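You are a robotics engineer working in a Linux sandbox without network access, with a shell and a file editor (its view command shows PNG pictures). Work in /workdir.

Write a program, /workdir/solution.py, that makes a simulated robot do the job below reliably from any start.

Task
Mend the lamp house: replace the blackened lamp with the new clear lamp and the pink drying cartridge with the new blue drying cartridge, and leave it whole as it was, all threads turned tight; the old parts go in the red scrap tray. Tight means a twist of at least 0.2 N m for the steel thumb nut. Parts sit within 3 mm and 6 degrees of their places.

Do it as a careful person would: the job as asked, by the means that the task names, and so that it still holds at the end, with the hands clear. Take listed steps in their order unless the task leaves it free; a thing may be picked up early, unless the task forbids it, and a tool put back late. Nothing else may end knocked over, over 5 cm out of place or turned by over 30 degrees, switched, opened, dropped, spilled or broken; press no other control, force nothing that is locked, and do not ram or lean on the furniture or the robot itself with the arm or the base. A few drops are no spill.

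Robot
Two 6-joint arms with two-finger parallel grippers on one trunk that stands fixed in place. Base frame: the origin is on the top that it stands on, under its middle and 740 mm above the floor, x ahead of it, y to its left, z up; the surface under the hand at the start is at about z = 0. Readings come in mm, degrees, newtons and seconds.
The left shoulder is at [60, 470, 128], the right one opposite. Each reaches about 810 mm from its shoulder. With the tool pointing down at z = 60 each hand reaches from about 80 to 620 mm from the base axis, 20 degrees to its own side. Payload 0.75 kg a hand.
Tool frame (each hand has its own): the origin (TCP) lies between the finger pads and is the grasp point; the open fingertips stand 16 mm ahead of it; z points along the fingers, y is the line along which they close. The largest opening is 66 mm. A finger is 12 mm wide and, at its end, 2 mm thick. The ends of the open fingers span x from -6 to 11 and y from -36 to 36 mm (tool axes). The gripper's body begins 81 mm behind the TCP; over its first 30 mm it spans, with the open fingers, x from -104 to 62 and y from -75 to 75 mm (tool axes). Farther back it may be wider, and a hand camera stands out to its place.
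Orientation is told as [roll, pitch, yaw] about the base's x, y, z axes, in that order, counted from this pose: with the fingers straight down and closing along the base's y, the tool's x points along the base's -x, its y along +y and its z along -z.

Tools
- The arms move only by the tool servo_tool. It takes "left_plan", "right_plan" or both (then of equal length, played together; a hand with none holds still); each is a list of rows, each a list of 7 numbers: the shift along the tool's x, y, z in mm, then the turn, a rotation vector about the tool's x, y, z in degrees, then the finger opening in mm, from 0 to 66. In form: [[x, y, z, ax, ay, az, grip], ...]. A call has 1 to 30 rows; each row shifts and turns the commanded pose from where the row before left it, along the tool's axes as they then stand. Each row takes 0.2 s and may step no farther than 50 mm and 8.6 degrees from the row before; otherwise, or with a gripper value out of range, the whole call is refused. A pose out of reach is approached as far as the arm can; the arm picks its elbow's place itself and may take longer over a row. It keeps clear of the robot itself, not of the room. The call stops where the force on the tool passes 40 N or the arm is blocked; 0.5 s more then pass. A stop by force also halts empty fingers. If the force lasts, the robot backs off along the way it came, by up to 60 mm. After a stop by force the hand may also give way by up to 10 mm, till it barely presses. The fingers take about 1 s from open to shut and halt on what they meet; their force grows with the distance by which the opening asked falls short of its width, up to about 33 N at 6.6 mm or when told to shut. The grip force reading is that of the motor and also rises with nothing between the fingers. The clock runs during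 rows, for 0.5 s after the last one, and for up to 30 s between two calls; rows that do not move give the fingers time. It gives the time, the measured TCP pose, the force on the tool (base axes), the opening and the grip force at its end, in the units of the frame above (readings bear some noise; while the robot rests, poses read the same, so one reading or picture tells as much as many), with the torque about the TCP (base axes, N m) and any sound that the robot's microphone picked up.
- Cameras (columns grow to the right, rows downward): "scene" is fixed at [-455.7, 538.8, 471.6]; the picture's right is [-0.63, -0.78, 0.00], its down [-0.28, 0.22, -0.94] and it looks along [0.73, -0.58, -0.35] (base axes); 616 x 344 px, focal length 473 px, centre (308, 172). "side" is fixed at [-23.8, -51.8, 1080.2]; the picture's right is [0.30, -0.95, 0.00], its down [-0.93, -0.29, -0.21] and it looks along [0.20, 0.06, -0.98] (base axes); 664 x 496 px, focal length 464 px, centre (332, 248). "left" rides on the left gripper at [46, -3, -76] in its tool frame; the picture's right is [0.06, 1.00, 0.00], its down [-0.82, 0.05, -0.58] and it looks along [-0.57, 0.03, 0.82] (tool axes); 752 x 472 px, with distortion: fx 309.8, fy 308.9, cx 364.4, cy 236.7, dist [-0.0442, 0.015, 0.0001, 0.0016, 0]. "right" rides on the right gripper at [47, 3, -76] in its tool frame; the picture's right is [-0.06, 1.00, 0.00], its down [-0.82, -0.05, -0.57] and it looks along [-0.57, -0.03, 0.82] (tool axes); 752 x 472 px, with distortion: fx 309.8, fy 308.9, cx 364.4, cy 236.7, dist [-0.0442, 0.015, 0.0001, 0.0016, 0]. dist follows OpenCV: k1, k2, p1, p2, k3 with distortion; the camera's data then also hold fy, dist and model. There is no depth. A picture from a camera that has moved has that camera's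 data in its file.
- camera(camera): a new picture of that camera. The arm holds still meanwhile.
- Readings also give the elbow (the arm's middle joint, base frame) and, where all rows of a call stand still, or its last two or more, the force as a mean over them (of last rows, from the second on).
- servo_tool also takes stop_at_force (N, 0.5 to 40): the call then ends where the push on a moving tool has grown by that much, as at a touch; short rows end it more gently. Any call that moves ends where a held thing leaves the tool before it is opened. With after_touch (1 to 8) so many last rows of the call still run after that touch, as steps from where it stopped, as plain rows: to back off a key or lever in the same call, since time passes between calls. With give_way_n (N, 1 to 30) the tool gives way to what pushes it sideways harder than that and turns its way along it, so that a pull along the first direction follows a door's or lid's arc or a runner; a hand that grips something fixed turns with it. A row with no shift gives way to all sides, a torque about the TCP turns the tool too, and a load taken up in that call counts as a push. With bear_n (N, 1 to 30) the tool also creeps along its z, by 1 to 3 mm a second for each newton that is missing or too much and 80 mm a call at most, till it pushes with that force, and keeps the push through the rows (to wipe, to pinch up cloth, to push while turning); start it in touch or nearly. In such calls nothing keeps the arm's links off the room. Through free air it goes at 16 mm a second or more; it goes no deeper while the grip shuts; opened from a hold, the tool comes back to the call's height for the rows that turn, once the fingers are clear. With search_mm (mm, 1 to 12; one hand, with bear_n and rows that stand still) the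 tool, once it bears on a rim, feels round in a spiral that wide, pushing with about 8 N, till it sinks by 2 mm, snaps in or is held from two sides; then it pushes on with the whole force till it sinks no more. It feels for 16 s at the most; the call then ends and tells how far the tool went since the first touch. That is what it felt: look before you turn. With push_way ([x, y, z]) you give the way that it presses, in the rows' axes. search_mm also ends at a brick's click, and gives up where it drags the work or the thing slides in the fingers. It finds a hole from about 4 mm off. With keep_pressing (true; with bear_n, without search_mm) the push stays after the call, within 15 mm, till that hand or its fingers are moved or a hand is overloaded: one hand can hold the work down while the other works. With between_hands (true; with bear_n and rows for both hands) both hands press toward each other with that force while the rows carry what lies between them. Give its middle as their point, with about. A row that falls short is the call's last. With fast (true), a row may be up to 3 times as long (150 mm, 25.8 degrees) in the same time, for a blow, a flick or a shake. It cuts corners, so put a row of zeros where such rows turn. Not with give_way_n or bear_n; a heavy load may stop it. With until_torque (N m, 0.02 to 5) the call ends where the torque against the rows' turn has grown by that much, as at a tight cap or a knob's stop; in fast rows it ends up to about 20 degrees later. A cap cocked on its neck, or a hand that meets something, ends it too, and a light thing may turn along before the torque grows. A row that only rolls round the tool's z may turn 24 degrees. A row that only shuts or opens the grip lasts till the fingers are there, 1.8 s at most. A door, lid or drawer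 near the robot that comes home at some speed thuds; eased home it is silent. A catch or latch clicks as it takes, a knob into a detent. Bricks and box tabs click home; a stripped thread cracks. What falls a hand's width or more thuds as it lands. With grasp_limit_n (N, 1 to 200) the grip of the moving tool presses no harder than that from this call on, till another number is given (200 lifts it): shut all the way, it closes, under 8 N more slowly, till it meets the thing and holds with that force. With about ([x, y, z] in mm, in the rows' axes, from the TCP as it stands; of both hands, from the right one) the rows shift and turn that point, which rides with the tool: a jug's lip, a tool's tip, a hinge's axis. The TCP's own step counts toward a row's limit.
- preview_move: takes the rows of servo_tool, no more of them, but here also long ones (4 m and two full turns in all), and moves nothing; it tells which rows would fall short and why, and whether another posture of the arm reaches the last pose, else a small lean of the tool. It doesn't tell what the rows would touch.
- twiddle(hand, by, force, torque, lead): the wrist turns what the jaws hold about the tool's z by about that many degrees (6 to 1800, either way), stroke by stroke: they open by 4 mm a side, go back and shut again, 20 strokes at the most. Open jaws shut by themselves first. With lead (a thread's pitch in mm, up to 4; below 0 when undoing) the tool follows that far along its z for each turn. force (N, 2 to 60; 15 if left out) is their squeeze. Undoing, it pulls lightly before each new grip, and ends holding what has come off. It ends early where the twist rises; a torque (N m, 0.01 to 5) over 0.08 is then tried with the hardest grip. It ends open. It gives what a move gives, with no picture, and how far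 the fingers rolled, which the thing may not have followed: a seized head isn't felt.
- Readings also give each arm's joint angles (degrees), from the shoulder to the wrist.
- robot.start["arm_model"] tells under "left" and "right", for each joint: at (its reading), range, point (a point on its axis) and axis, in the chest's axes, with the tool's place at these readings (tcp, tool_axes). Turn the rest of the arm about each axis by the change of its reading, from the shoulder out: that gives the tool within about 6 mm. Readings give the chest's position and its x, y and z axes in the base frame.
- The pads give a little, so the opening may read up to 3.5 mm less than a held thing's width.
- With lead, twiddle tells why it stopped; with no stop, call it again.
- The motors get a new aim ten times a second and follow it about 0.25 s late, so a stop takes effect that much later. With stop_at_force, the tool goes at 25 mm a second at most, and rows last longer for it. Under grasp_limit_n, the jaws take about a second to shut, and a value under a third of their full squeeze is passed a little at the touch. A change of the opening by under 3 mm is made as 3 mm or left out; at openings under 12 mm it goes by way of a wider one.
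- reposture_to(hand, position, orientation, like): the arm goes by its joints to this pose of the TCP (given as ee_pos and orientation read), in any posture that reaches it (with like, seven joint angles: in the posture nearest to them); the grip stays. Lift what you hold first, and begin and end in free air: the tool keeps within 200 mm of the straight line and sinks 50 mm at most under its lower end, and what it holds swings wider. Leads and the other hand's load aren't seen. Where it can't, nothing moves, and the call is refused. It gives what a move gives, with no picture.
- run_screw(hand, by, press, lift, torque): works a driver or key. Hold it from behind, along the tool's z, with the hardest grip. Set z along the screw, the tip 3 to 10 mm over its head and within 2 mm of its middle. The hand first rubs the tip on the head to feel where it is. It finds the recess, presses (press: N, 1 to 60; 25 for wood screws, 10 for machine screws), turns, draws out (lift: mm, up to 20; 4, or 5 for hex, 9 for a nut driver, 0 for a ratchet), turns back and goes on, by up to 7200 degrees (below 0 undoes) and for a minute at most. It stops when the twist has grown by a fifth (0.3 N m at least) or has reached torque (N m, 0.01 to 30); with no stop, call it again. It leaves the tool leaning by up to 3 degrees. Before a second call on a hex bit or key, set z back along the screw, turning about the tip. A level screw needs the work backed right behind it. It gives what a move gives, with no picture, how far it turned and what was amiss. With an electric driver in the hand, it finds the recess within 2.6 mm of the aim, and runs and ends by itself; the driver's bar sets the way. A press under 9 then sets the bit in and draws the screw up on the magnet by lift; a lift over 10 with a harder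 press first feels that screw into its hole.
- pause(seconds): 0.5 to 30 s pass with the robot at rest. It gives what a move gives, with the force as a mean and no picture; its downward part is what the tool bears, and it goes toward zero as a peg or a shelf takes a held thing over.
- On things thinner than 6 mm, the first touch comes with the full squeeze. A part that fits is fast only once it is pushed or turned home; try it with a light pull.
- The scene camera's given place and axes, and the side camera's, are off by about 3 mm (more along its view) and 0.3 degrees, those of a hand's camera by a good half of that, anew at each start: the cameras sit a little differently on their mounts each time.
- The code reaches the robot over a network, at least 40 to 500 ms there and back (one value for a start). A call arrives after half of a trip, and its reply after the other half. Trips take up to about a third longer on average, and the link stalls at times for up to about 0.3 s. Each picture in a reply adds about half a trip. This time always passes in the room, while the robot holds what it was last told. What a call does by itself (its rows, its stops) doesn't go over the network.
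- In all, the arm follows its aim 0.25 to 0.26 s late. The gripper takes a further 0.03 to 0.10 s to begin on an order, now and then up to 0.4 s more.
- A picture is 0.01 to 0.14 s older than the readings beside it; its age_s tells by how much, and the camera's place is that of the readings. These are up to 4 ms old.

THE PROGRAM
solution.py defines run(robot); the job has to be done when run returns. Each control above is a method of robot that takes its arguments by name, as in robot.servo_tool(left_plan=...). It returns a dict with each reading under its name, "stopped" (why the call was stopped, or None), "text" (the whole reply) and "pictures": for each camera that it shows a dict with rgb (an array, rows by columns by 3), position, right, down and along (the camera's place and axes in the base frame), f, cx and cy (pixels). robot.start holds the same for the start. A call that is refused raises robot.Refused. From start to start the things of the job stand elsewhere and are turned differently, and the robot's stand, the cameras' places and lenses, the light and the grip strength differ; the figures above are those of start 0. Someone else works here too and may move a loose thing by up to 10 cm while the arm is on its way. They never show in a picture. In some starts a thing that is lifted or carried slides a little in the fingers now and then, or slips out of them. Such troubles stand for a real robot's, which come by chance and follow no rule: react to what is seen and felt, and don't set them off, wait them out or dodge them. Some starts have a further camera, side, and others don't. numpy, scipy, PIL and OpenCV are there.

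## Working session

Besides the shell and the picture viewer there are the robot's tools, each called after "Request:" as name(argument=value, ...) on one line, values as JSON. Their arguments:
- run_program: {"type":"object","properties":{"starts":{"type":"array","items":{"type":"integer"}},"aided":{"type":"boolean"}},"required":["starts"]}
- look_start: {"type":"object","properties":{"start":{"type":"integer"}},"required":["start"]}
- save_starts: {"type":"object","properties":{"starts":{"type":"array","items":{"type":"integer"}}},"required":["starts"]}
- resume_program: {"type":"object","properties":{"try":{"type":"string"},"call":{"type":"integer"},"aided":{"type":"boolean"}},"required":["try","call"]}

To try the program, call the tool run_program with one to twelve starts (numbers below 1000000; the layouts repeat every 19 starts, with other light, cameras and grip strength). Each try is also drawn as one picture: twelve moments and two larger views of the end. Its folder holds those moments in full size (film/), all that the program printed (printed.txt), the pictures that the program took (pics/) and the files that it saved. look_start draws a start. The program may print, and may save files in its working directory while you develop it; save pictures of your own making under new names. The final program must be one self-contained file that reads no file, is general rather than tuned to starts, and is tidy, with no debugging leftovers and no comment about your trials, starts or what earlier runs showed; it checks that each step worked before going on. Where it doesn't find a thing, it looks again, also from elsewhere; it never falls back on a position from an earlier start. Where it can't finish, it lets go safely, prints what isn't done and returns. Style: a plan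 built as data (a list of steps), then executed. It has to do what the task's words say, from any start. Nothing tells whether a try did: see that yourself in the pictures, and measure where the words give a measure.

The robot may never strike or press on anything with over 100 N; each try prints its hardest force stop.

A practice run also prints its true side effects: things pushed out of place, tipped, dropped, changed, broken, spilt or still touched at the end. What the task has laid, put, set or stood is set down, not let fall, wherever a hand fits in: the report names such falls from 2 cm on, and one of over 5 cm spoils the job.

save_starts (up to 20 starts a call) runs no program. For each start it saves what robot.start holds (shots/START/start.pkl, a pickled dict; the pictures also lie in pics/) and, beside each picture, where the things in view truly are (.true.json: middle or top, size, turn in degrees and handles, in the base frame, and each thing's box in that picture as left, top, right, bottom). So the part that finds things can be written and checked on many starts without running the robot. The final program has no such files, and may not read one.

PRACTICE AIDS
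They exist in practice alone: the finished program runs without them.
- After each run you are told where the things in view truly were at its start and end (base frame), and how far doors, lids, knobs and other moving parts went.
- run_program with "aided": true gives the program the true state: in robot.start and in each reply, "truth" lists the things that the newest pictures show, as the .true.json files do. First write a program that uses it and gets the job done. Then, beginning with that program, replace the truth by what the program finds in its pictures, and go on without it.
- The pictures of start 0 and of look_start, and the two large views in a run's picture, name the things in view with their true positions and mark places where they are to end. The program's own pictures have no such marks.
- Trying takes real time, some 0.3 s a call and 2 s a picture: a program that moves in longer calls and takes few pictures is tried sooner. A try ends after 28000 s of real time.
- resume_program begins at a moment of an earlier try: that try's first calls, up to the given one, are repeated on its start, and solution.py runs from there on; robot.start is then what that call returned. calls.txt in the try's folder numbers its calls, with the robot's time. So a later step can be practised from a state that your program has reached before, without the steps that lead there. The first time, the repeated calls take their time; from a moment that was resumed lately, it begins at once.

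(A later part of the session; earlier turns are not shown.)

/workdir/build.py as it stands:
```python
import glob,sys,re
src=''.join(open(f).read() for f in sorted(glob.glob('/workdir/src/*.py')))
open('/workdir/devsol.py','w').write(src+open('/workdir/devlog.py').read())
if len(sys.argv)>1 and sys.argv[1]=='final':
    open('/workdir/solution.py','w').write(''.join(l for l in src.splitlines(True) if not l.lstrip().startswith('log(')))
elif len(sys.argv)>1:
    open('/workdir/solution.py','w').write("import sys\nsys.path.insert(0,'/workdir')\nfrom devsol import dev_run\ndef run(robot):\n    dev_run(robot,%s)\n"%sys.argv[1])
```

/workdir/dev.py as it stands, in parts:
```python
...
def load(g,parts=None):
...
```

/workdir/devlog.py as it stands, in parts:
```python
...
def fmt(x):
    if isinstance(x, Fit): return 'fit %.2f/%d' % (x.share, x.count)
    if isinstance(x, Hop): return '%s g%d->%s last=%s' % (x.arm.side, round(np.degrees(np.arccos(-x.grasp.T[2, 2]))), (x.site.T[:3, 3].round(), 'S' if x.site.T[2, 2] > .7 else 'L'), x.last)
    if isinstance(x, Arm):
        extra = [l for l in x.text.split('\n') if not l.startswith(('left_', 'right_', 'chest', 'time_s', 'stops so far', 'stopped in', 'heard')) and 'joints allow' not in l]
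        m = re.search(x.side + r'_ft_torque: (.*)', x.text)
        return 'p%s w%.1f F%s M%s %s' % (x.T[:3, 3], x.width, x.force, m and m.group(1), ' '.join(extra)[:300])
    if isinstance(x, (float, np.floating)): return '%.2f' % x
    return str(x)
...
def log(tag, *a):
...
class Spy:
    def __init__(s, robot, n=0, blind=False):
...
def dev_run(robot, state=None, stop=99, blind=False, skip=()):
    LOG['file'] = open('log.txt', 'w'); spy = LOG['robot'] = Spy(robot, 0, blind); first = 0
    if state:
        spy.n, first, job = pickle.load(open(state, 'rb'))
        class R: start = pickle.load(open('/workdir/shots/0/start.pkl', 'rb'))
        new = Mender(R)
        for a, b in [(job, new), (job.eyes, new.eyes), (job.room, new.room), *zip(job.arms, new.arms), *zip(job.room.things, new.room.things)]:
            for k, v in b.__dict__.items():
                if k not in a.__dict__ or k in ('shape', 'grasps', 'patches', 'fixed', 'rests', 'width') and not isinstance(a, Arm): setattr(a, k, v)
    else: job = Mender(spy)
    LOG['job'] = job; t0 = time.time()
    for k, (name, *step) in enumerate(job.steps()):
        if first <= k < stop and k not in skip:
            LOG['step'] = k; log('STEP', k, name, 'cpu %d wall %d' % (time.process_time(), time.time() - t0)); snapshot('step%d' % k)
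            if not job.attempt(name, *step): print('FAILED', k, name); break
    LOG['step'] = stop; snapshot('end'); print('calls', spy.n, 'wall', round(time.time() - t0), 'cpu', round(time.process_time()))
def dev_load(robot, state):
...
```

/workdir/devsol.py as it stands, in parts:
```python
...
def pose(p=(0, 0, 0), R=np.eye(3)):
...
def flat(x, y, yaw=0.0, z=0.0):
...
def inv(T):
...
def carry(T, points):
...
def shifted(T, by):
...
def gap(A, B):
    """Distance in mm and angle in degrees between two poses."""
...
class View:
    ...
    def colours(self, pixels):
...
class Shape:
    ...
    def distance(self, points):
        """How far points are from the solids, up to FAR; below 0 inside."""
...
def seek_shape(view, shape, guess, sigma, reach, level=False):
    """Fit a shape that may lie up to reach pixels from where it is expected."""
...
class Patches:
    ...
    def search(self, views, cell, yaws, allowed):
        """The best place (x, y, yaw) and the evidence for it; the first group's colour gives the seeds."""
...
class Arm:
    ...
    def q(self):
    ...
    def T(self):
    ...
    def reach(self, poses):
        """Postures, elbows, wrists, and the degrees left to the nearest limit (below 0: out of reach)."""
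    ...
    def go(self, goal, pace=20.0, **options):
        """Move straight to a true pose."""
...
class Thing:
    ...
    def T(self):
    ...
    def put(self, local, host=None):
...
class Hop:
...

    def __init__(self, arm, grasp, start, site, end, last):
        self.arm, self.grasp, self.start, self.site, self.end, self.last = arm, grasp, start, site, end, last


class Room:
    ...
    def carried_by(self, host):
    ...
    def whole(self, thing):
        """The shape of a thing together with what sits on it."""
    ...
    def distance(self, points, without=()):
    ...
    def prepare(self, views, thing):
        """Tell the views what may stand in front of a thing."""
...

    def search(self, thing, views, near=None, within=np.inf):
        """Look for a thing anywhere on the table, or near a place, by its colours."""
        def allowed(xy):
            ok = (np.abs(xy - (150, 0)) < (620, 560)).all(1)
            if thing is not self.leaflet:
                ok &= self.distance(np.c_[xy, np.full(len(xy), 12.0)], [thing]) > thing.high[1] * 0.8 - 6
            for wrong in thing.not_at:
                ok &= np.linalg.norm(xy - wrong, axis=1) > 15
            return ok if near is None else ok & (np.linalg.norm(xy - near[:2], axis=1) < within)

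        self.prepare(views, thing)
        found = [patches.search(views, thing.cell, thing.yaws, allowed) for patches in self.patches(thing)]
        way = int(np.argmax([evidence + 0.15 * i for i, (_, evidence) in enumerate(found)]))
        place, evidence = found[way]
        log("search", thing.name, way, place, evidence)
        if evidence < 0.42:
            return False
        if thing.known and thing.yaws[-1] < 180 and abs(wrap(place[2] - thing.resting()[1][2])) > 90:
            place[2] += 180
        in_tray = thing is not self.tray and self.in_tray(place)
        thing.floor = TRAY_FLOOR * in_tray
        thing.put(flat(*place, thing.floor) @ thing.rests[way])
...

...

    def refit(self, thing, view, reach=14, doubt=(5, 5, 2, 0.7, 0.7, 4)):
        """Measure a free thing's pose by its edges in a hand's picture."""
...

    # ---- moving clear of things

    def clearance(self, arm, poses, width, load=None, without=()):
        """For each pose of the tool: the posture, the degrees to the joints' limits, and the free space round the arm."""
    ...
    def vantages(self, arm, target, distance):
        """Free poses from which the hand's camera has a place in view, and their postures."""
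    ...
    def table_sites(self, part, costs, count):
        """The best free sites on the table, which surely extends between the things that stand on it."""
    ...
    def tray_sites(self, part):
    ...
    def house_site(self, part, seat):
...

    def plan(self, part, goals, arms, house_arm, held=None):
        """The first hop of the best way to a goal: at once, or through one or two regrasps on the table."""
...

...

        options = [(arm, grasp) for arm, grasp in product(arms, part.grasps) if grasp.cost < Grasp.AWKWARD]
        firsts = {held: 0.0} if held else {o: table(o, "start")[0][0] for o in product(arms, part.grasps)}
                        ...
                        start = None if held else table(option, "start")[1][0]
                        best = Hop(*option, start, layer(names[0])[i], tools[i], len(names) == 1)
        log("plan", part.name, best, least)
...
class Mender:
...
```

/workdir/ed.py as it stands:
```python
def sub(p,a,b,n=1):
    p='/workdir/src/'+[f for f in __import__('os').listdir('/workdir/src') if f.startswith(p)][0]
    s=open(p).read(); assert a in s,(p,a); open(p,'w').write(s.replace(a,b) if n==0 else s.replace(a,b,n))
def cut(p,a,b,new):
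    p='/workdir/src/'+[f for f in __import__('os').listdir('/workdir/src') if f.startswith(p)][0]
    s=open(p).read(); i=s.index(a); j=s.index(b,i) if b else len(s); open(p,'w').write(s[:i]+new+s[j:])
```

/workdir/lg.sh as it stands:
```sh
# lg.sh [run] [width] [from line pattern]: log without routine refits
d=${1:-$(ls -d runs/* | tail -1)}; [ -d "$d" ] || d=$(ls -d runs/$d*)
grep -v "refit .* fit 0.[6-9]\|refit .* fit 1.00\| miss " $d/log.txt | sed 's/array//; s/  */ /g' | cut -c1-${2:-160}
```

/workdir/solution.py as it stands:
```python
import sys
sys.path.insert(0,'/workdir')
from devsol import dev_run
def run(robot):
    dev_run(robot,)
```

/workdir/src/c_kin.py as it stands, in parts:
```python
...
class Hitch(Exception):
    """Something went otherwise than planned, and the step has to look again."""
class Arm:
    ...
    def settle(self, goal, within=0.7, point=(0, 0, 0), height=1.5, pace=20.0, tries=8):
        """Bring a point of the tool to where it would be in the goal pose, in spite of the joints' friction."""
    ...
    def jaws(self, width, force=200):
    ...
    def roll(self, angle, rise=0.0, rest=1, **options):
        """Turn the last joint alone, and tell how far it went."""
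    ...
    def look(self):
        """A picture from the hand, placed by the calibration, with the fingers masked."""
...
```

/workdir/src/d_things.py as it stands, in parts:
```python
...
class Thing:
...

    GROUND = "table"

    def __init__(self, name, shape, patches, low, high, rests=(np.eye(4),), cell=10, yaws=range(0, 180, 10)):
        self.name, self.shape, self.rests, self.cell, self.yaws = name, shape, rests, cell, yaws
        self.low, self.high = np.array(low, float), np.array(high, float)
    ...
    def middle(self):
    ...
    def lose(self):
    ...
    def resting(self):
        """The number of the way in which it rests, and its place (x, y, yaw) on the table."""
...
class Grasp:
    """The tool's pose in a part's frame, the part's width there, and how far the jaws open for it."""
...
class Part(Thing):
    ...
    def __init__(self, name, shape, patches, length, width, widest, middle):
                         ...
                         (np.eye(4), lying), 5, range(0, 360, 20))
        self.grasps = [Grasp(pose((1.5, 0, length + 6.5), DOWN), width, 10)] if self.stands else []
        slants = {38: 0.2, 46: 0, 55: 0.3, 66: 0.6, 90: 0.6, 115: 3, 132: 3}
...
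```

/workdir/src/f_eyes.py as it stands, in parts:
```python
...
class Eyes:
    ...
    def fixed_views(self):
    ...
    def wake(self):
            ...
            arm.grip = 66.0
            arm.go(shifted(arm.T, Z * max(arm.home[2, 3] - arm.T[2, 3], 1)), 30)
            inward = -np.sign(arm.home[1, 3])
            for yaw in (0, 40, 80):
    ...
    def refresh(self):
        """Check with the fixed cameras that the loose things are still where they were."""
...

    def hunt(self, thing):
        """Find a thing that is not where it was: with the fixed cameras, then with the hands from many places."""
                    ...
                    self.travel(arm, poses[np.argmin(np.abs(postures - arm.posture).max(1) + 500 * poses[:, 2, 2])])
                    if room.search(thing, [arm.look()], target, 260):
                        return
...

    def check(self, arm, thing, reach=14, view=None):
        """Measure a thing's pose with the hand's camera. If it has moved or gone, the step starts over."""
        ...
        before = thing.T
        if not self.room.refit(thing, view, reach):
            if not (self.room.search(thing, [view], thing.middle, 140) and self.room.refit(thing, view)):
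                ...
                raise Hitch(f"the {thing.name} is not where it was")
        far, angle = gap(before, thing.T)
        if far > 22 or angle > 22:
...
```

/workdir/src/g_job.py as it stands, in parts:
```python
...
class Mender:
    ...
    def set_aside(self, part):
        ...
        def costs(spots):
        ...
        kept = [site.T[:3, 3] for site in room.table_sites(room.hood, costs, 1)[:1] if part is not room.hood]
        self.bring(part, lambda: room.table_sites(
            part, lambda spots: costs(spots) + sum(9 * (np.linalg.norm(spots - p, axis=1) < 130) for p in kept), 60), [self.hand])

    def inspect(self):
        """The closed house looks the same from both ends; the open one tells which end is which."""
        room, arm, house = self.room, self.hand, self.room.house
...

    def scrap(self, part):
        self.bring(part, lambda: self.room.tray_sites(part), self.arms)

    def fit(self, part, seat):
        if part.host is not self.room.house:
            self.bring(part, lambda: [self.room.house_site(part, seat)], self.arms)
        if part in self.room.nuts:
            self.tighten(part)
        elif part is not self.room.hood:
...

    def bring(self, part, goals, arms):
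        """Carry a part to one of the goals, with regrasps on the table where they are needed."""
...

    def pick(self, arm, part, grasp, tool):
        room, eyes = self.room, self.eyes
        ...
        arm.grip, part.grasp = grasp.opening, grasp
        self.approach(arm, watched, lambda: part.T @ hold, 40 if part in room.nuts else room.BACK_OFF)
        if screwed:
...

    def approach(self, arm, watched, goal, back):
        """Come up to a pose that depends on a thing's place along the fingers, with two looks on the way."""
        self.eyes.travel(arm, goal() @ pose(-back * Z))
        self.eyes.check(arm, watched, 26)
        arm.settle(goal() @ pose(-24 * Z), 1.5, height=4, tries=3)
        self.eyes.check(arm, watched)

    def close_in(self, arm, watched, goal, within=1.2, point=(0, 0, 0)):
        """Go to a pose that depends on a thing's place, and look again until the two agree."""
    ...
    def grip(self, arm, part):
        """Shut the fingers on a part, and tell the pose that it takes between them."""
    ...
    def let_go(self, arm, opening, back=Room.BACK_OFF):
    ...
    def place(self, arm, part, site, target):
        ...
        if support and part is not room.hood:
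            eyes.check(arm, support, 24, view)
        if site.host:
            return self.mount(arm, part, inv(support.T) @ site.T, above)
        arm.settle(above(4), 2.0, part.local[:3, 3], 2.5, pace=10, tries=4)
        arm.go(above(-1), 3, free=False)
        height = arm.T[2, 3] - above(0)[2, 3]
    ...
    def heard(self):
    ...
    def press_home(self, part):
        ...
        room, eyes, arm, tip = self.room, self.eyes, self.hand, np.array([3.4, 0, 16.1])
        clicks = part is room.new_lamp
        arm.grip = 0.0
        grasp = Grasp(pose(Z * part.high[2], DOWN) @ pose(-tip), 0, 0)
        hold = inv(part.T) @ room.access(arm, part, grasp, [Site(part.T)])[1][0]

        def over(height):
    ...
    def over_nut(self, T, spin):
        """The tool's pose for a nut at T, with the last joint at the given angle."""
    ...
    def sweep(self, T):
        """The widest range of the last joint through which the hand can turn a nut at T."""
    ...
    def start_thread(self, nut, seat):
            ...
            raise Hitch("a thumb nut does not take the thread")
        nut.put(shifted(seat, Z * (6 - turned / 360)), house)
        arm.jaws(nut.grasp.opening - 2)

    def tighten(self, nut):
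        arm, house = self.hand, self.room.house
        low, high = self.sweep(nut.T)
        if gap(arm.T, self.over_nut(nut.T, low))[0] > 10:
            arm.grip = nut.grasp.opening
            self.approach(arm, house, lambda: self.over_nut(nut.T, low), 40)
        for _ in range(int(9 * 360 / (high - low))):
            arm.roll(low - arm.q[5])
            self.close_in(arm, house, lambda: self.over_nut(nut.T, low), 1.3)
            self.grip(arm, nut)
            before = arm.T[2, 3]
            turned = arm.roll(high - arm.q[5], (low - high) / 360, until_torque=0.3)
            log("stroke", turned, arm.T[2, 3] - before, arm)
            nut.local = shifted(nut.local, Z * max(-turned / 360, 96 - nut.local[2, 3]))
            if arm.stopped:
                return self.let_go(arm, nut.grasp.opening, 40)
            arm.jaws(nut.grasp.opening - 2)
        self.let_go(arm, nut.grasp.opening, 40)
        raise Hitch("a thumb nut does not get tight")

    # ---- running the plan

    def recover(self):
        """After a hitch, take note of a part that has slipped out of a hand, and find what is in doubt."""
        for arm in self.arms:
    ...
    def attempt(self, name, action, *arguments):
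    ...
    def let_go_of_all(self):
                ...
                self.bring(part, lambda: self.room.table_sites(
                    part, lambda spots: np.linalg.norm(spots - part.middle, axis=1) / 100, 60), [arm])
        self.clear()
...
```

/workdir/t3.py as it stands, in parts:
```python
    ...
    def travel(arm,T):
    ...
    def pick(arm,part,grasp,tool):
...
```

Request:
run_program(starts=[0,1,2,8], aided=true)

```text
start 0: the program ran to its end; ended at 429 s after 203 calls; force stops 0; side effects: none; picture: runs/036_start0/film.png
truly, at the start (base frame, mm): lamp house base middle [140.0, 173.0, 52.0], turned -88.0 degrees; lamp hood middle [145.0, 173.0, 75.0], turned -88.0 degrees; blue drying cartridge middle [168.0, -30.0, 10.0], turned 14.0 degrees; clear lamp middle [237.0, -293.0, 14.0], turned 1.0 degrees; steel thumb nut middle [144.0, 221.0, 104.0], turned -88.0 degrees; steel thumb nut middle [147.0, 125.0, 104.0], turned -88.0 degrees; lamp scrap top [30.0, -240.0, 4.0], turned -90.0 degrees; leaflet middle [405.0, 113.0, 133.0], turned -78.0 degrees; spares holder middle [189.0, -295.0, 10.0], turned -63.0 degrees; leaflet middle [389.0, -890.0, 133.0], turned -90.0 degrees
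truly, at the end (base frame, mm): lamp house base middle [140.0, 173.0, 52.0], turned -88.0 degrees; lamp hood middle [145.0, 173.0, 75.0], turned -88.0 degrees; blue drying cartridge middle [168.0, -30.0, 10.0], turned 14.0 degrees; clear lamp middle [237.0, -293.0, 14.0], turned 1.0 degrees; steel thumb nut middle [47.0, 341.0, 9.0], turned 128.0 degrees; steel thumb nut middle [-84.0, 121.0, 9.0], turned -158.0 degrees; lamp scrap top [30.0, -240.0, 4.0], turned -90.0 degrees; spares holder middle [189.0, -295.0, 10.0], turned -63.0 degrees; leaflet middle [405.0, 113.0, 133.0], turned -78.0 degrees; red scrap tray middle [30.0, -240.0, 15.0], turned -90.0 degrees
take off a thumb nut: the left arm was stopped: stopped in row 6 (left hand): the held thing left the tool; the commanded pose is now the measured one
take off a thumb nut: the thumb nut is not where it was
take off a thumb nut: the thumb nut is not where it was
take off a thumb nut: the thumb nut is not where it was
take off a thumb nut: the thumb nut is not where it was
take off a thumb nut: there is no way to carry the thumb nut there
FAILED 6 take off a thumb nut
calls 203 wall 413 cpu 64

start 1: the program ran to its end; ended at 18 s after 18 calls; force stops 0; side effects: none; picture: runs/036_start1/film.png
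truly, at the start (base frame, mm): lamp house base middle [185.0, 109.0, 52.0], turned -24.0 degrees; lamp hood middle [188.0, 114.0, 75.0], turned -24.0 degrees; blue drying cartridge middle [63.0, -77.0, 10.0], turned -68.0 degrees; clear lamp middle [159.0, -95.0, 14.0], turned 153.0 degrees; steel thumb nut middle [144.0, 133.0, 104.0], turned -24.0 degrees; steel thumb nut middle [231.0, 95.0, 104.0], turned -24.0 degrees; lamp scrap top [80.0, -240.0, 4.0], turned -90.0 degrees; leaflet middle [437.0, -71.0, 133.0], turned -88.0 degrees; spares holder middle [230.0, -240.0, 10.0], turned -90.0 degrees; red scrap tray middle [80.0, -240.0, 15.0], turned -90.0 degrees
truly, at the end (base frame, mm): lamp house base middle [185.0, 109.0, 52.0], turned -24.0 degrees; lamp hood middle [188.0, 114.0, 75.0], turned -24.0 degrees; blue drying cartridge middle [63.0, -77.0, 10.0], turned -68.0 degrees; clear lamp middle [159.0, -95.0, 14.0], turned 153.0 degrees; steel thumb nut middle [144.0, 133.0, 104.0], turned -24.0 degrees; steel thumb nut middle [231.0, 95.0, 104.0], turned -24.0 degrees; lamp scrap top [80.0, -240.0, 4.0], turned -90.0 degrees; leaflet middle [437.0, -71.0, 133.0], turned -88.0 degrees; spares holder middle [230.0, -240.0, 10.0], turned -90.0 degrees; red scrap tray middle [80.0, -240.0, 15.0], turned -90.0 degrees
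raise the hands: a pose is out of the right arm's reach
raise the hands: a pose is out of the right arm's reach
raise the hands: a pose is out of the right arm's reach
raise the hands: a pose is out of the right arm's reach
raise the hands: a pose is out of the right arm's reach
raise the hands: a pose is out of the right arm's reach
FAILED 0 raise the hands
calls 18 wall 16 cpu 1

start 2: the program ran to its end; ended at 586 s after 339 calls; force stops 0; side effects: none; picture: runs/036_start2/film.png
truly, at the start (base frame, mm): lamp house base middle [127.0, 194.0, 52.0], turned -101.0 degrees; lamp hood middle [131.0, 193.0, 75.0], turned -101.0 degrees; blue drying cartridge middle [107.0, 38.0, 10.0], turned -1.0 degrees; clear lamp middle [90.0, -118.0, 14.0], turned -124.0 degrees; steel thumb nut middle [140.0, 240.0, 104.0], turned -101.0 degrees; steel thumb nut middle [123.0, 146.0, 104.0], turned -101.0 degrees; lamp scrap top [30.0, -240.0, 4.0], turned -90.0 degrees; spares holder middle [180.0, -240.0, 10.0], turned -90.0 degrees; leaflet middle [378.0, -68.0, 133.0], turned -88.0 degrees; leaflet middle [389.0, -890.0, 133.0], turned -90.0 degrees
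truly, at the end (base frame, mm): lamp house base middle [126.0, 198.0, 52.0], turned -100.0 degrees; lamp hood middle [-62.0, 239.0, 45.0], turned -90.0 degrees; blue drying cartridge middle [107.0, 38.0, 10.0], turned -1.0 degrees; clear lamp middle [133.0, 214.0, 59.0], turned -88.0 degrees; steel thumb nut middle [57.0, 298.0, 9.0], turned 160.0 degrees; steel thumb nut middle [177.0, 328.0, 9.0], turned -121.0 degrees; blackened lamp middle [34.0, -217.0, 18.0], turned -19.0 degrees; pink drying cartridge middle [127.0, 176.0, 54.0], turned -100.0 degrees; lamp scrap top [30.0, -242.0, 4.0], turned -91.0 degrees; leaflet middle [378.0, -68.0, 133.0], turned -88.0 degrees; spares holder middle [180.0, -240.0, 10.0], turned -90.0 degrees; red scrap tray middle [30.0, -242.0, 15.0], turned -91.0 degrees
fit the clear lamp: the clear lamp is not home
fit the clear lamp: the clear lamp is not home
fit the clear lamp: the clear lamp is not home
fit the clear lamp: the clear lamp is not home
fit the clear lamp: the clear lamp is not home
fit the clear lamp: the clear lamp is not home
FAILED 10 fit the clear lamp
calls 339 wall 567 cpu 56

start 8: the program ran to its end; ended at 729 s after 346 calls; force stops 0; side effects: none; picture: runs/036_start8/film.png
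truly, at the start (base frame, mm): lamp house base middle [45.0, 164.0, 52.0], turned -49.0 degrees; lamp hood middle [48.0, 167.0, 75.0], turned -49.0 degrees; blue drying cartridge middle [129.0, 3.0, 10.0], turned -142.0 degrees; clear lamp middle [290.0, 19.0, 14.0], turned 14.0 degrees; steel thumb nut middle [17.0, 203.0, 104.0], turned -49.0 degrees; steel thumb nut middle [80.0, 131.0, 104.0], turned -49.0 degrees; lamp scrap top [30.0, -240.0, 4.0], turned -90.0 degrees; spares holder middle [180.0, -240.0, 10.0], turned -90.0 degrees; leaflet middle [434.0, 50.0, 133.0], turned -90.0 degrees; leaflet middle [389.0, -890.0, 133.0], turned -90.0 degrees
truly, at the end (base frame, mm): lamp house base middle [52.0, 170.0, 52.0], turned -43.0 degrees; lamp hood middle [206.0, 270.0, 45.0], turned -59.0 degrees; blue drying cartridge middle [129.0, 3.0, 10.0], turned -142.0 degrees; clear lamp middle [43.0, 185.0, 59.0], turned -32.0 degrees; steel thumb nut middle [-94.0, 150.0, 9.0], turned -76.0 degrees; steel thumb nut middle [-65.0, 270.0, 9.0], turned -75.0 degrees; blackened lamp middle [30.0, -265.0, 18.0], turned -99.0 degrees; pink drying cartridge middle [71.0, 159.0, 54.0], turned -43.0 degrees; lamp scrap top [30.0, -240.0, 4.0], turned -90.0 degrees; spares holder middle [180.0, -240.0, 10.0], turned -90.0 degrees; leaflet middle [434.0, 50.0, 133.0], turned -90.0 degrees; red scrap tray middle [30.0, -240.0, 15.0], turned -90.0 degrees
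fit the clear lamp: the clear lamp is not home
fit the clear lamp: the clear lamp is not home
fit the clear lamp: the clear lamp is not home
fit the clear lamp: the clear lamp is not home
fit the clear lamp: the clear lamp is not home
fit the clear lamp: the clear lamp is not home
FAILED 10 fit the clear lamp
calls 346 wall 662 cpu 60
```

```bash
cd /workdir; ls -d runs/* | tail -4
```

```text
runs/036_start0
runs/036_start1
runs/036_start2
runs/036_start8
```

```bash
cd /workdir; bash lg.sh runs/036_start0 170 | sed -n '/STEP 6/,$p' | grep -v "grip thumb\|stroke" | head -30; echo; bash lg.sh runs/036_start2 150 | grep -A16 "mark mount" | head -24; echo; bash lg.sh runs/036_start8 150 | grep -A16 "mark mount" | head -24
```

```text
[108|133] STEP 6 take off a thumb nut cpu 20 wall 216
[110|135] plan thumb nut left g0->(([180., 330., 0.]), 'S') last=True 4.39
[172|201] ! heard: thud stopped in row 6 (left hand): the held thing left the tool
[172|201] HITCH the left arm was stopped: stopped in row 6 (left hand): the held thing left the tool; the commanded pose is now the measured one
[176|208] search thumb nut 1 [ 43.7 346.4 260.5] 0.83
[178|210] plan thumb nut left g55->(([-90., 60., 0.]), 'S') last=True 8.68
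[181|213] refit thumb nut fit 0.26/40 [-0.3 -0.6 2.8] [ 0.6 0. -0. ] @[ 45.2 351.9 12.4] T:err[-3.1 2.5 3.4] tilt 90.0/0
[181|213] search thumb nut 1 [ 46.3 341. 261.4] 0.82
[181|213] refit thumb nut fit 0.27/41 [ 0.1 2.9 -2.2] [0.6 0. 0. ] @[ 45. 352. 12.8] T:err[-3.1 2.6 3.8] tilt 90.0/0
[181|213] HITCH the thumb nut is not where it was
[183|215] search thumb nut 1 [-141.7 319.3 222.3] 0.64
[185|217] plan thumb nut left g46->(([-120., 300., 0.]), 'S') last=True 3.93
[187|219] refit thumb nut fit 0.11/13 [-0.2 9.1 5.6] [-1.9 -0. 0. ] @[-145.6 328. 12.5] T:err[-68.1 201.5 3.5] tilt 90.0/0
[187|219] search thumb nut 1 [-191.3 360.8 278.6] 0.55
[187|219] refit thumb nut fit 0.08/10 [-0.2 1. 1.1] [ 0.4 -0. -0. ] @[-193.4 368. 12.5] T:err[-108. 238.6 3.5] tilt 90.0/0
[187|219] HITCH the thumb nut is not where it was
[189|221] search thumb nut 1 [-147.7 363.5 245.2] 0.72
[191|223] plan thumb nut left g46->(([-120., 300., 0.]), 'S') last=True 8.05
[193|225] refit thumb nut fit 0.20/31 [ 0.7 -4.6 -10. ] [ 3.4 0. -0. ] @[-135.8 378.4 13.4] T:err[-185.9 29.5 4.4] tilt 90.0/0
[193|225] search thumb nut 1 [-212.8 383.6 122.6] 0.55
[193|225] refit thumb nut fit 0.10/7 [-0.7 0.6 -5.8] [ 0.3 -0. -0. ] @[-204.5 371.9 12. ] T:err[-256.2 38. 3. ] tilt 90.0/0
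[193|225] HITCH the thumb nut is not where it was
[195|227] search thumb nut 1 [ 41.1 344.9 258.7] 0.83
[197|229] plan thumb nut left g55->(([-90., 60., 0.]), 'S') last=True 11.59
[199|231] refit thumb nut fit 0.25/38 [-0.1 -3.5 1.1] [-0.6 0. -0. ] @[ 46. 351.5 12.6] T:err[-2.8 2.1 3.6] tilt 90.0/0
[199|231] search thumb nut 1 [ 44.8 342.9 84. ] 0.82
[199|231] refit thumb nut fit 0.40/32 [ 0.2 -0.9 -3.8] [ 0.6 -0. 0. ] @[ 42.6 330.7 12.9] T:err[-3.6 -1.8 3.9] tilt 90.0/0
[199|231] HITCH the thumb nut is not where it was
[201|233] search thumb nut 1 [-141.4 293.5 45.9] 0.64
[203|235] plan thumb nut None inf

[272|309] mark mount
[273|309] work 3 13.14 p[135.9 208.4 79.7] w26.4 F[ 0.8 -1.7 2.7] M[0.1, 0.06, -0.04] 
[274|309] work 3 8.33 p[135.1 208.5 74.9] w26.4 F[ 0.7 -1.3 2.2] M[0.13, 0.05, -0.05] 
[275|309] work 3 4.23 p[135.4 208.7 70.8] w26.4 F[ 1.3 -2.5 6.4] M[0.06, 0.1, 0.0] 
[276|309] work 3 4.04 p[135.3 208.9 70.6] w26.4 F[ 0. -2.6 15.5] M[0.2, 0.11, -0.02] 
[277|309] ! heard: snap 
[277|309] work 7 3.02 p[135. 209. 69.6] w26.4 F[ 0.4 -1. 20.4] M[0.11, 0.13, 0.06] 
[289|325] pressed 13.06 1
[289|325] HITCH the clear lamp is not home
[301|338] pressed 12.35 1
[301|338] HITCH the clear lamp is not home
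[311|348] pressed 12.66 1
[311|348] HITCH the clear lamp is not home
[321|358] pressed 12.20 1
[321|358] HITCH the clear lamp is not home
[329|367] pressed 12.80 1
[329|367] HITCH the clear lamp is not home

[291|333] mark mount
[292|333] work 3 11.95 p[ 52.9 180.1 76. ] w26.2 F[ 0.3 -1.8 2.5] M[0.12, 0.07, 0.08] 
[293|333] work 3 6.43 p[ 52.9 180.3 70.5] w26.2 F[ 0.2 -1.2 3. ] M[0.1, 0.06, 0.01] 
[294|333] work 3 4.32 p[ 52.7 180.3 68.3] w26.2 F[ 1.5 -1. 9.1] M[0.22, 0.0, -0.01] 
[295|333] work 3 4.23 p[ 52.5 180.3 68.2] w26.2 F[ 1.8 -1.5 13. ] M[0.18, -0.07, -0.04] 
[296|333] ! heard: snap 
[296|333] work 7 3.33 p[ 52.9 180.1 67.3] w26.2 F[ 1.2 0.3 17.8] M[0.14, -0.03, 0.03] 
[306|347] pressed 12.56 1
[306|347] HITCH the clear lamp is not home
[308|351] refit lamp house fit 0.59/382 [-0.3 0. -0.3] [-0.1 0.1 0.2] @[ 59.6 173.1 -0.3]
[312|355] refit lamp house fit 0.59/330 [0.4 0.2 0.3] [-0.3 0. -0.1] @[ 60. 173. 0.3]
[314|355] pressed 11.18 1
[314|355] HITCH the clear lamp is not home
[316|359] refit lamp house fit 0.59/386 [-0.2 -0. -0.3] [-0.2 0.1 0. ] @[ 59.8 173.1 -0.3]
[320|364] refit lamp house fit 0.56/316 [0.1 0.1 0. ] [-0.2 0.1 -0.1] @[ 60. 173.1 0. ]
[322|364] pressed 12.11 1
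[322|364] HITCH the clear lamp is not home
```

```bash
cd /workdir && python3 - <<'E'
from devsol import *
for s in range(19):
    class R: start = pickle.load(open('/workdir/shots/%d/start.pkl'%s, 'rb'))
    j=Mender(R); o=[]
    for a in j.arms:
        up=shifted(a.T, Z * max(a.home[2, 3] - a.T[2, 3], 1))
        o.append('%s %s up%.0f'%(a.T[:3,3].round(),a.q.round(),a.reach(up)[3][0]))
    if s<3 or any('up-' in x for x in o): print(s,*o)
E
```

```text
0 [285. 307. 316.] [-36.  -1.  75.  -0. 107. -36.] up15 [ 395. -470.  202.] [ 0.  8. 88. -0. 86.  0.] up16
1 [293. 200. 277.] [-49.  12.  68.  -0. 101. -49.] up15 [286. -28. 237.] [ 63.  45.  28.   0. 109.  62.] up-13
2 [324. 379. 313.] [-19.  -1.  76.   0. 106. -19.] up15 [ 395. -470.  202.] [ 0.  8. 88. -0. 86. -0.] up16
4 [304. 182. 239.] [-50.  16.  71.  -0.  94. -49.] up14 [337. -99. 237.] [ 53.  34.  45.   0. 102.  53.] up-2
5 [304. 180. 239.] [-50.  16.  71.  -0.  94. -50.] up13 [340. -91. 237.] [ 54.  37.  41.  -0. 104.  53.] up-13
6 [346. 230. 239.] [-40.  15.  72.   0.  94. -40.] up14 [343. -76. 237.] [ 54.  41.  35.   0. 106.  54.] up-13
9 [306. 179. 263.] [-50.  17.  65.  -0.  99. -50.] up13 [339. -93. 237.] [ 53.  36.  42.   0. 103.  53.] up-13
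12 [365. 252. 239.] [-36.  15.  72.   0.  94. -35.] up14 [282. -55. 262.] [ 62.  38.  33.   0. 109.  61.] up-13
13 [347.  64. 237.] [-55.  45.  27.  -0. 109. -54.] up-13 [ 288. -207.  293.] [ 49.  11.  66.  -0. 103.  49.] up15
15 [341.  91. 237.] [-53.  37.  41.   0. 104. -53.] up-13 [ 324. -138.  239.] [51. 25. 58. -0. 98. 51.] up9
```

```bash
cd /workdir && for s in 2 8; do bash lg.sh runs/036_start$s 135 | sed -n '/STEP 9/,/STEP 10/p' | grep "work\|pulled\|plan\|!" | sed 's/ M\[.*//'; grep STEP runs/036_start$s/log.txt | sed 's/STEP //; s/ [a-z ]* cpu/ cpu/' | tr '\n' ';' | cut -c1-420; echo; grep "refit lamp house" runs/036_start$s/log.txt | sed 's/refit.*@//' | awk 'NR%7==1' | tr '\n' ' ' | sed 's/  */ /g'; echo; done
```

```text
[193|226] plan blackened lamp left g46->(([ 17., -238., 18.]), 'L') last=True 6.54
[205|236] ! heard: pop 
[205|236] work 5 7.88 p[134.9 210.2 75.8] w26.4 F[-0.6 -0.8 -3.7]
[206|236] work 5 1.65 p[134.7 211.5 82. ] w26.4 F[ 0.3 1.4 -4.3]
[207|236] work 5 -2.96 p[134.4 211.8 86.6] w26.4 F[ 0.2 1.5 -4.4]
[208|236] pulled 29.55 p[134.1 211.4 98.2] w26.4 F[ 0.2 1.5 -4.9]
[0|] 0 cpu 0 wall 0;[6|007] 1 cpu 0 wall 5;[8|009] 2 cpu 9 wall 18;[18|022] 3 cpu 11 wall 41;[30|038] 4 cpu 14 wall 63;[30|038] 5 cpu 14 wall 63;[99|123] 6 cpu 21 wall 204;[169|201] 7 cpu 26 wall 337;[189|222] 8 cpu 32 wall 370;[191|224] 9 cpu 33 wall 373;[219|246] 10 cpu 39 wall 418;

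[36|046] [134.5 194.7 0.2] [73|092] [133.2 195.1 -0.1] [122|149] [132.9 195.9 0.1] [173|205] [132.9 197.8 0. ] [268|305] [133.6 198.2 0.5] [297|336] [133.6 197.5 0.5] [319|358] [133.6 197.5 0.6] 
[211|248] plan blackened lamp right g46->(([ 60., -263., 18.]), 'L') last=True 5.67
[221|256] ! heard: pop 
[221|256] work 5 9.23 p[ 50.5 181.2 69.4] w26.4 F[ 1.9 -1. -3.5]
[222|256] work 5 8.23 p[ 50.2 181.3 70.4] w26.4 F[ 1.9 1.2 -5.6]
[223|256] work 9 -14.24 p[ 49.5 186.7 92.5] w26.4 F[ 0.6 3.7 -3.3]
[224|256] pulled 32.34 p[ 50.6 181.5 96. ] w26.4 F[-1.9 -6.7 -1.7]
[0|] 0 cpu 0 wall 0;[6|007] 1 cpu 0 wall 7;[8|009] 2 cpu 9 wall 20;[19|025] 3 cpu 12 wall 49;[31|041] 4 cpu 14 wall 72;[31|041] 5 cpu 14 wall 72;[124|153] 6 cpu 22 wall 256;[187|223] 7 cpu 29 wall 403;[207|244] 8 cpu 34 wall 441;[209|246] 9 cpu 35 wall 445;[234|267] 10 cpu 42 wall 503;

[37|049] [ 52.3 167.8 -0.1] [81|103] [ 54.6 169.5 -0.3] [131|161] [ 60.1 172.7 0.8] [174|209] [ 60.2 173.1 0.5] [285|327] [ 60.1 173. -1.1] [312|355] [ 60. 173. 0.3] [340|384] [ 59.9 173. -0.2] 
```

```bash
cd /workdir && sed -n '/STEP 5/,/STEP 6/p' runs/036_start8/log.txt | grep "stroke\|refit lamp\|!" | sed 's/refit lamp house//; s/  */ /g' | cut -c1-120 | sed -n '1,40p'
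```

```text
[37|049] fit 0.79/452 [ 0.7 -0.4 -0.1] [-0. -0.2 -0.1] @[ 52.3 167.8 -0.1]
[41|054] fit 0.78/399 [ 0.2 -0.1 -0.5] [ 0.1 -0.3 0.1] @[ 52.2 168. -0.5]
[45|059] fit 0.79/396 [-0.1 0.2 -0.2] [ 0.1 -0.2 0. ] @[ 52.2 167.8 -0.2]
[47|059] stroke -329.81 0.91 p[ 86.2 133.6 119.7] w24.4 F[ 1.2 -3.1 -3.6] M[-0.17, -0.06, -0.08] 
[54|070] fit 0.77/378 [-0.2 -1.3 -0.2] [ 0.1 -0.3 1. ] @[ 53.3 168.5 -0.2]
[58|075] fit 0.78/383 [-0.1 0. -0.1] [ 0. -0.3 -0. ] @[ 53.4 168.4 -0.1]
[60|075] stroke -329.51 0.70 p[ 86.7 134. 120.5] w24.3 F[-0.5 -5.5 -0.4] M[-0.06, -0.12, -0.05] 
[65|084] fit 0.78/382 [ 0. -0.3 -0.3] [ 0.1 -0.3 0.4] @[ 53.6 168.6 -0.3]
[67|084] stroke -329.10 1.18 p[ 86.7 134.4 122.5] w24.3 F[2.1 5.9 0.5] M[-0.02, 0.04, -0.17] 
[73|094] fit 0.78/382 [-0.3 -0. -0.3] [ 0.1 -0.3 -0. ] @[ 53.8 168.4 -0.3]
[75|094] stroke -329.62 0.91 p[ 88.2 135.4 122.2] w24.3 F[ 0.9 -5.1 -1.1] M[-0.04, -0.09, -0.13] 
[81|103] fit 0.80/387 [ 0.2 -1.4 -0.3] [-0. -0.2 0.8] @[ 54.6 169.5 -0.3]
[87|110] fit 0.79/383 [-0. 0.1 -0.4] [ 0. -0.3 -0.1] @[ 54.6 169.4 -0.4]
[89|110] stroke -330.02 0.86 p[ 90.6 138.4 122.6] w24.3 F[ 2. 1.6 -4.4] M[0.12, 0.2, -0.11] 
[96|121] fit 0.82/383 [-0.1 -1.9 -0.4] [ 0.1 -0.2 1.6] @[ 56.1 170.6 -0.4]
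[99|124] fit 0.79/379 [ 0. -0.3 -0.2] [ 0. -0.3 0. ] @[ 56.3 170.8 -0.2]
[101|124] stroke -329.92 0.90 p[ 93.1 139.3 124.1] w24.3 F[ 2.3 -5. -3.8] M[0.14, 0.15, -0.1] 
[107|133] fit 0.80/375 [-0.5 -1.7 -0.2] [ 0.1 -0.2 1.5] @[ 57.8 171.7 -0.2]
[111|138] fit 0.81/386 [-0.1 -0.3 -0.1] [-0. -0.3 0. ] @[ 58.1 171.8 -0.1]
[113|138] stroke -329.68 6.62 p[ 95.5 144.7 131.3] w24.3 F[ 1. -0.2 -5.1] M[-0.1, -0.04, -0.11] 
```

```bash
cd /workdir && python3 - <<'E'
from ed import *
sub('f','''            arm.go(shifted(arm.T, Z * max(arm.home[2, 3] - arm.T[2, 3], 1)), 30)
''','''            way = arm.home[:3, 3] - arm.T[:3, 3]
            raised = np.array([shifted(arm.T, Z * max(way[2], 1) + share * way * (1, 1, 0)) for share in np.linspace(0, 1, 21)])
            arm.go(raised[np.argmax(arm.reach(raised)[3] > 3)], 30)
''')
sub('e','''    def search(self, thing, views, near=None, within=np.inf):
        """Look for a thing anywhere on the table, or near a place, by its colours."""''','''    def search(self, thing, views, near=None, within=np.inf, way=None):
        """Look for a thing by its colours: anywhere on the table or near a place, resting in any way or a given one."""''')
sub('e','''        found = [patches.search(views, thing.cell, thing.yaws, allowed) for patches in self.patches(thing)]
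        way = int(np.argmax([evidence + 0.15 * i for i, (_, evidence) in enumerate(found)]))
''','''        found = {i: patches.search(views, thing.cell, thing.yaws, allowed)
                 for i, patches in enumerate(self.patches(thing)) if way in (None, i)}
        way = max(found, key=lambda i: found[i][1] + 0.2 * (i == thing.usual))
''')
sub('d','''    GROUND = "table"

''','''    GROUND = "table"
    usual = 0

''')
sub('d','''        self.grasps = [Grasp(pose((1.5,''','''        self.usual = int(not self.stands)
        self.grasps = [Grasp(pose((1.5,''')
cut('e','''    def refit(self''','''    # ---- moving clear''','''    def refit(self, thing, view, reach=14, doubt=(5, 5, 2, 0.7, 0.7, 4), share=0.45, count=14):
        """Measure a free thing's pose by its edges in a hand's picture; tells the share of them that it found."""
        self.prepare([view], thing)
        way, place = thing.resting()
        rest = thing.rests[way]
        guess = flat(*place, thing.floor) @ rest
        sigma = np.abs(np.reshape(doubt, (2, 3)) @ rest[:3, :3]).ravel()
        fit = seek_shape(view, self.whole(thing), guess, sigma, reach, level=True)
        log("refit", thing.name, fit, guess)
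        if fit.share < share or fit.count < count:
            return 0.0
        thing.put(fit.T)
        return fit.share

    def refind(self, thing, view, near, within):
        """Find a thing afresh in a hand's picture, in the way of resting that its edges bear out best."""
        found = [(0.0, thing.local, thing.floor)]
        for way in range(len(thing.rests)):
            if self.search(thing, [view], near, within, way):
                found.append((self.refit(thing, view, 18, (6, 6, 2, 0.7, 0.7, 9)), thing.local, thing.floor))
        share, thing.local, thing.floor = max(found, key=lambda entry: entry[0])
        return share

    def refit_round(self, thing, view):
        """Measure the neighbours of a thing too, so that the gaps between them are right."""
        for other in self.things[1:]:
            if other is not thing and other.host is None and other.known:
                if other.shape.distance(carry(inv(other.T), carry(thing.T, thing.hull))).min() < 60:
                    self.refit(other, view, 20, share=0.62, count=50)

''')
sub('f','''                    if room.search(thing, [arm.look()], target, 260):''','''                    if room.refind(thing, arm.look(), target, 260):''')
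cut('f','''        if not self.room.refit(thing, view, reach):''','''        far, angle = gap(before''','''        if not (self.room.refit(thing, view, reach) or self.room.refind(thing, view, thing.middle, 140)):
            thing.doubted = not isinstance(thing, Part)
            if not thing.doubted:
                thing.not_at = thing.not_at[-1:] + [thing.middle[:2]]
                thing.lose()
            raise Hitch(f"the {thing.name} is not where it was")
''')
cut('f','''    def hunt(self''','''    def check(self''','''    def look_at(self, target, distance):
        """A picture of a place, from as straight above as the nearest hand gets; None if no hand gets there."""
        room = self.room
        for arm in sorted(room.arms, key=lambda a: np.linalg.norm(a.kin.shoulder - target)):
            poses, postures = room.vantages(arm, target, distance)
            if len(poses) and room.hood.host is not arm:
                arm.grip = arm.grip if room.carried_by(arm) else 66.0
                self.travel(arm, poses[np.argmin(np.abs(postures - arm.posture).max(1) + 500 * poses[:, 2, 2])])
                return arm, arm.look()
        return None, None

    def hunt(self, thing):
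        """Find a thing that is not where it was: with the fixed cameras, then with the hands from many places."""
        room, views = self.room, self.fixed_views()
        near = thing.middle if thing.known else thing.near
        near = np.array([200.0, 0, 0]) if near is None else near * (1, 1, 0)
        targets = [np.array([x, y, 0.0]) for x, y in product((-120, 110, 300, 480), (-260, -90, 90, 260))]
        targets = [near] + sorted(targets, key=lambda p: np.linalg.norm(p - near))
        before = thing.local
        if room.search(thing, views, near, 250):
            targets.insert(0, thing.middle * (1, 1, 0))
        guess, thing.local = thing.local, before
        for target in targets:
            _, view = self.look_at(target, 190)
            if view and room.refind(thing, view, target, 240):
                return
        thing.local = guess
        if not thing.known:
            raise Hitch(f"the {thing.name} is not to be seen")

''')
cut('g','''        self.bring(part, lambda: room.table_sites(
            part, lambda spots: costs(spots) + sum(9''','''    def inspect''','''        self.bring(part, lambda: room.table_sites(
            part, lambda spots: costs(spots) + sum(9 * (np.linalg.norm(spots - p, axis=1) < 130) for p in kept), 60),
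            lambda: part.host is None)

''')
cut('g','''    def scrap(self''','''        if part in self.room.nuts:
            self.tighten''','''    def scrap(self, part):
        self.bring(part, lambda: self.room.tray_sites(part), lambda: part.floor > 0)

    def fit(self, part, seat):
        self.bring(part, lambda: [self.room.house_site(part, seat)], lambda: part.host is self.room.house)
''')
cut('g','''    def bring(self''','''    def pick(self''','''    def bring(self, part, goals, arrived):
        """Carry a part to one of the goals, with regrasps on the table where they are needed."""
        room, eyes = self.room, self.eyes
        for _ in range(5):
            if not part.known:
                eyes.hunt(part)
            if arrived():
                return
            eyes.refresh()
            held = (part.host, part.grasp) if isinstance(part.host, Arm) else None
            sites = goals()
            hop = room.plan(part, sites, self.hand, held) if sites else None
            if hop is None:
                thing = room.house if held or part.host else part
                arm, view = eyes.look_at(thing.middle, 150)
                if view:
                    room.refit_round(thing, eyes.check(arm, thing, 30, view))
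                raise Hitch(f"there is no way to carry the {part.name} there")
            room.troubles.append((part, hop.arm, hop.grasp))
            if not held:
                self.pick(hop.arm, part, hop.grasp, hop.start)
            self.place(hop.arm, part, hop.site, hop.end @ inv(hop.grasp.T))
            room.troubles.pop()
        raise Hitch(f"the {part.name} does not get there")

''')
sub('e','def plan(self, part, goals, arms, house_arm, held=None):','def plan(self, part, goals, house_arm, held=None):')
sub('e','product(arms, part.grasps)','product(self.arms, part.grasps)',0)
sub('e','''tools[i], len(names) == 1)''','''tools[i])''')
sub('e','''    def __init__(self, arm, grasp, start, site, end, last):
        self.arm, self.grasp, self.start, self.site, self.end, self.last = arm, grasp, start, site, end, last''','''    def __init__(self, arm, grasp, start, site, end):
        self.arm, self.grasp, self.start, self.site, self.end = arm, grasp, start, site, end''')
sub('g','''        self.eyes.check(arm, watched, 26)
        arm.settle(goal() @ pose(-24 * Z), 1.5, height=4, tries=3)
        self.eyes.check(arm, watched)
''','''        self.room.refit_round(watched, self.eyes.check(arm, watched, 26))
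        _, room, free = self.room.clearance(arm, [goal() @ pose(-Z * d) for d in (0, 12, 24)], arm.grip, without=[part])
        log("approach", room.min(), free.min())
        if room.min() < -3 or free.min() < -2.5:
            raise Hitch(f"there is no room to take the {part.name} this way")
        arm.settle(goal() @ pose(-24 * Z), 1.5, height=4, tries=3)
        self.eyes.check(arm, watched)
''')
sub('g','''    def approach(self, arm, watched, goal, back):
        """Come up to a pose that depends on a thing's place along the fingers, with two looks on the way."""
''','''    def approach(self, arm, part, goal, back):
        """Come up to a part along the fingers, with two looks on the way."""
        watched = part.host or part
''')
sub('g','self.approach(arm, watched, lambda','self.approach(arm, part, lambda')
sub('g','''            eyes.check(arm, support, 24, view)
        if site.host:''','''            eyes.check(arm, support, 24, view)
        for other in room.things:
            if site.floor and other.floor and other.known:
                eyes.check(arm, other, 30, view)
        if site.host:''')
sub('g','''        clicks = part is room.new_lamp
        arm.grip = 0.0
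''','''        clicks = part is room.new_lamp
        if clicks and self.heard() > self.clicks:
            return
        arm.grip = 0.0
''')
cut('g','''    def tighten(self''','''    # ---- running the plan''','''    def tighten(self, nut):
        """Turn a nut down stroke by stroke, till two strokes in a row end on the twist."""
        arm, house, turns, stops = self.hand, self.room.house, 102 - nut.local[2, 3], 0
        low, high = self.sweep(nut.T)
        if gap(arm.T, self.over_nut(nut.T, low))[0] > 10:
            arm.grip = nut.grasp.opening
            self.approach(arm, nut, lambda: self.over_nut(nut.T, low), 40)
        while stops < 2 and turns < 10:
            arm.jaws(nut.grasp.opening - 2)
            arm.roll(low - arm.q[5])
            self.close_in(arm, house, lambda: self.over_nut(nut.T, low), 1.3)
            self.grip(arm, nut)
            turned = arm.roll(high - arm.q[5], (low - high) / 360, until_torque=0.3 if turns < 7.2 else 0.23)
            log("stroke", turned, turns, arm)
            turns, stops = turns + turned / 360, (stops * (turned < 45) + 1) * bool(arm.stopped)
            nut.local[2, 3] = max(102 - turns, 96)
        self.let_go(arm, nut.grasp.opening, 40)
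        if turns < 5:
            self.pick(arm, nut, nut.grasp, None)
            raise Hitch("a thumb nut jams before it is down")
        if stops < 2:
            raise Hitch("a thumb nut does not get tight")

''')
sub('g','''        nut.put(shifted(seat, Z * (6 - turned / 360)), house)
        arm.jaws(nut.grasp.opening - 2)
''','''        nut.put(shifted(seat, Z * (6 - turned / 360)), house)
''')
sub('g','''/ 100, 60), [arm])''','''/ 100, 60), lambda: part.host is None)''')
s=open('devlog.py').read()
s=s.replace("'%s g%d->%s last=%s' % (x.arm.side, round(np.degrees(np.arccos(-x.grasp.T[2, 2]))), (x.site.T[:3, 3].round(), 'S' if x.site.T[2, 2] > .7 else 'L'), x.last)","'%s g%d c%.1f->%s%s' % (x.arm.side, round(np.degrees(np.arccos(-x.grasp.T[2, 2]))), x.grasp.cost, x.site.T[:3, 3].round(), 'H' if x.site.host else 'T' if x.site.floor else '')")
s=s.replace("if not job.attempt(name, *step): print('FAILED', k, name); break","if not job.attempt(name, *step): print('FAILED', k, name); break\n            if k == 17: print('DONE')")
open('devlog.py','w').write(s)
E
grep -n "plan(" t3.py | head; python3 build.py "" && python3 -c "import devsol"
```

```text
(no output)
```

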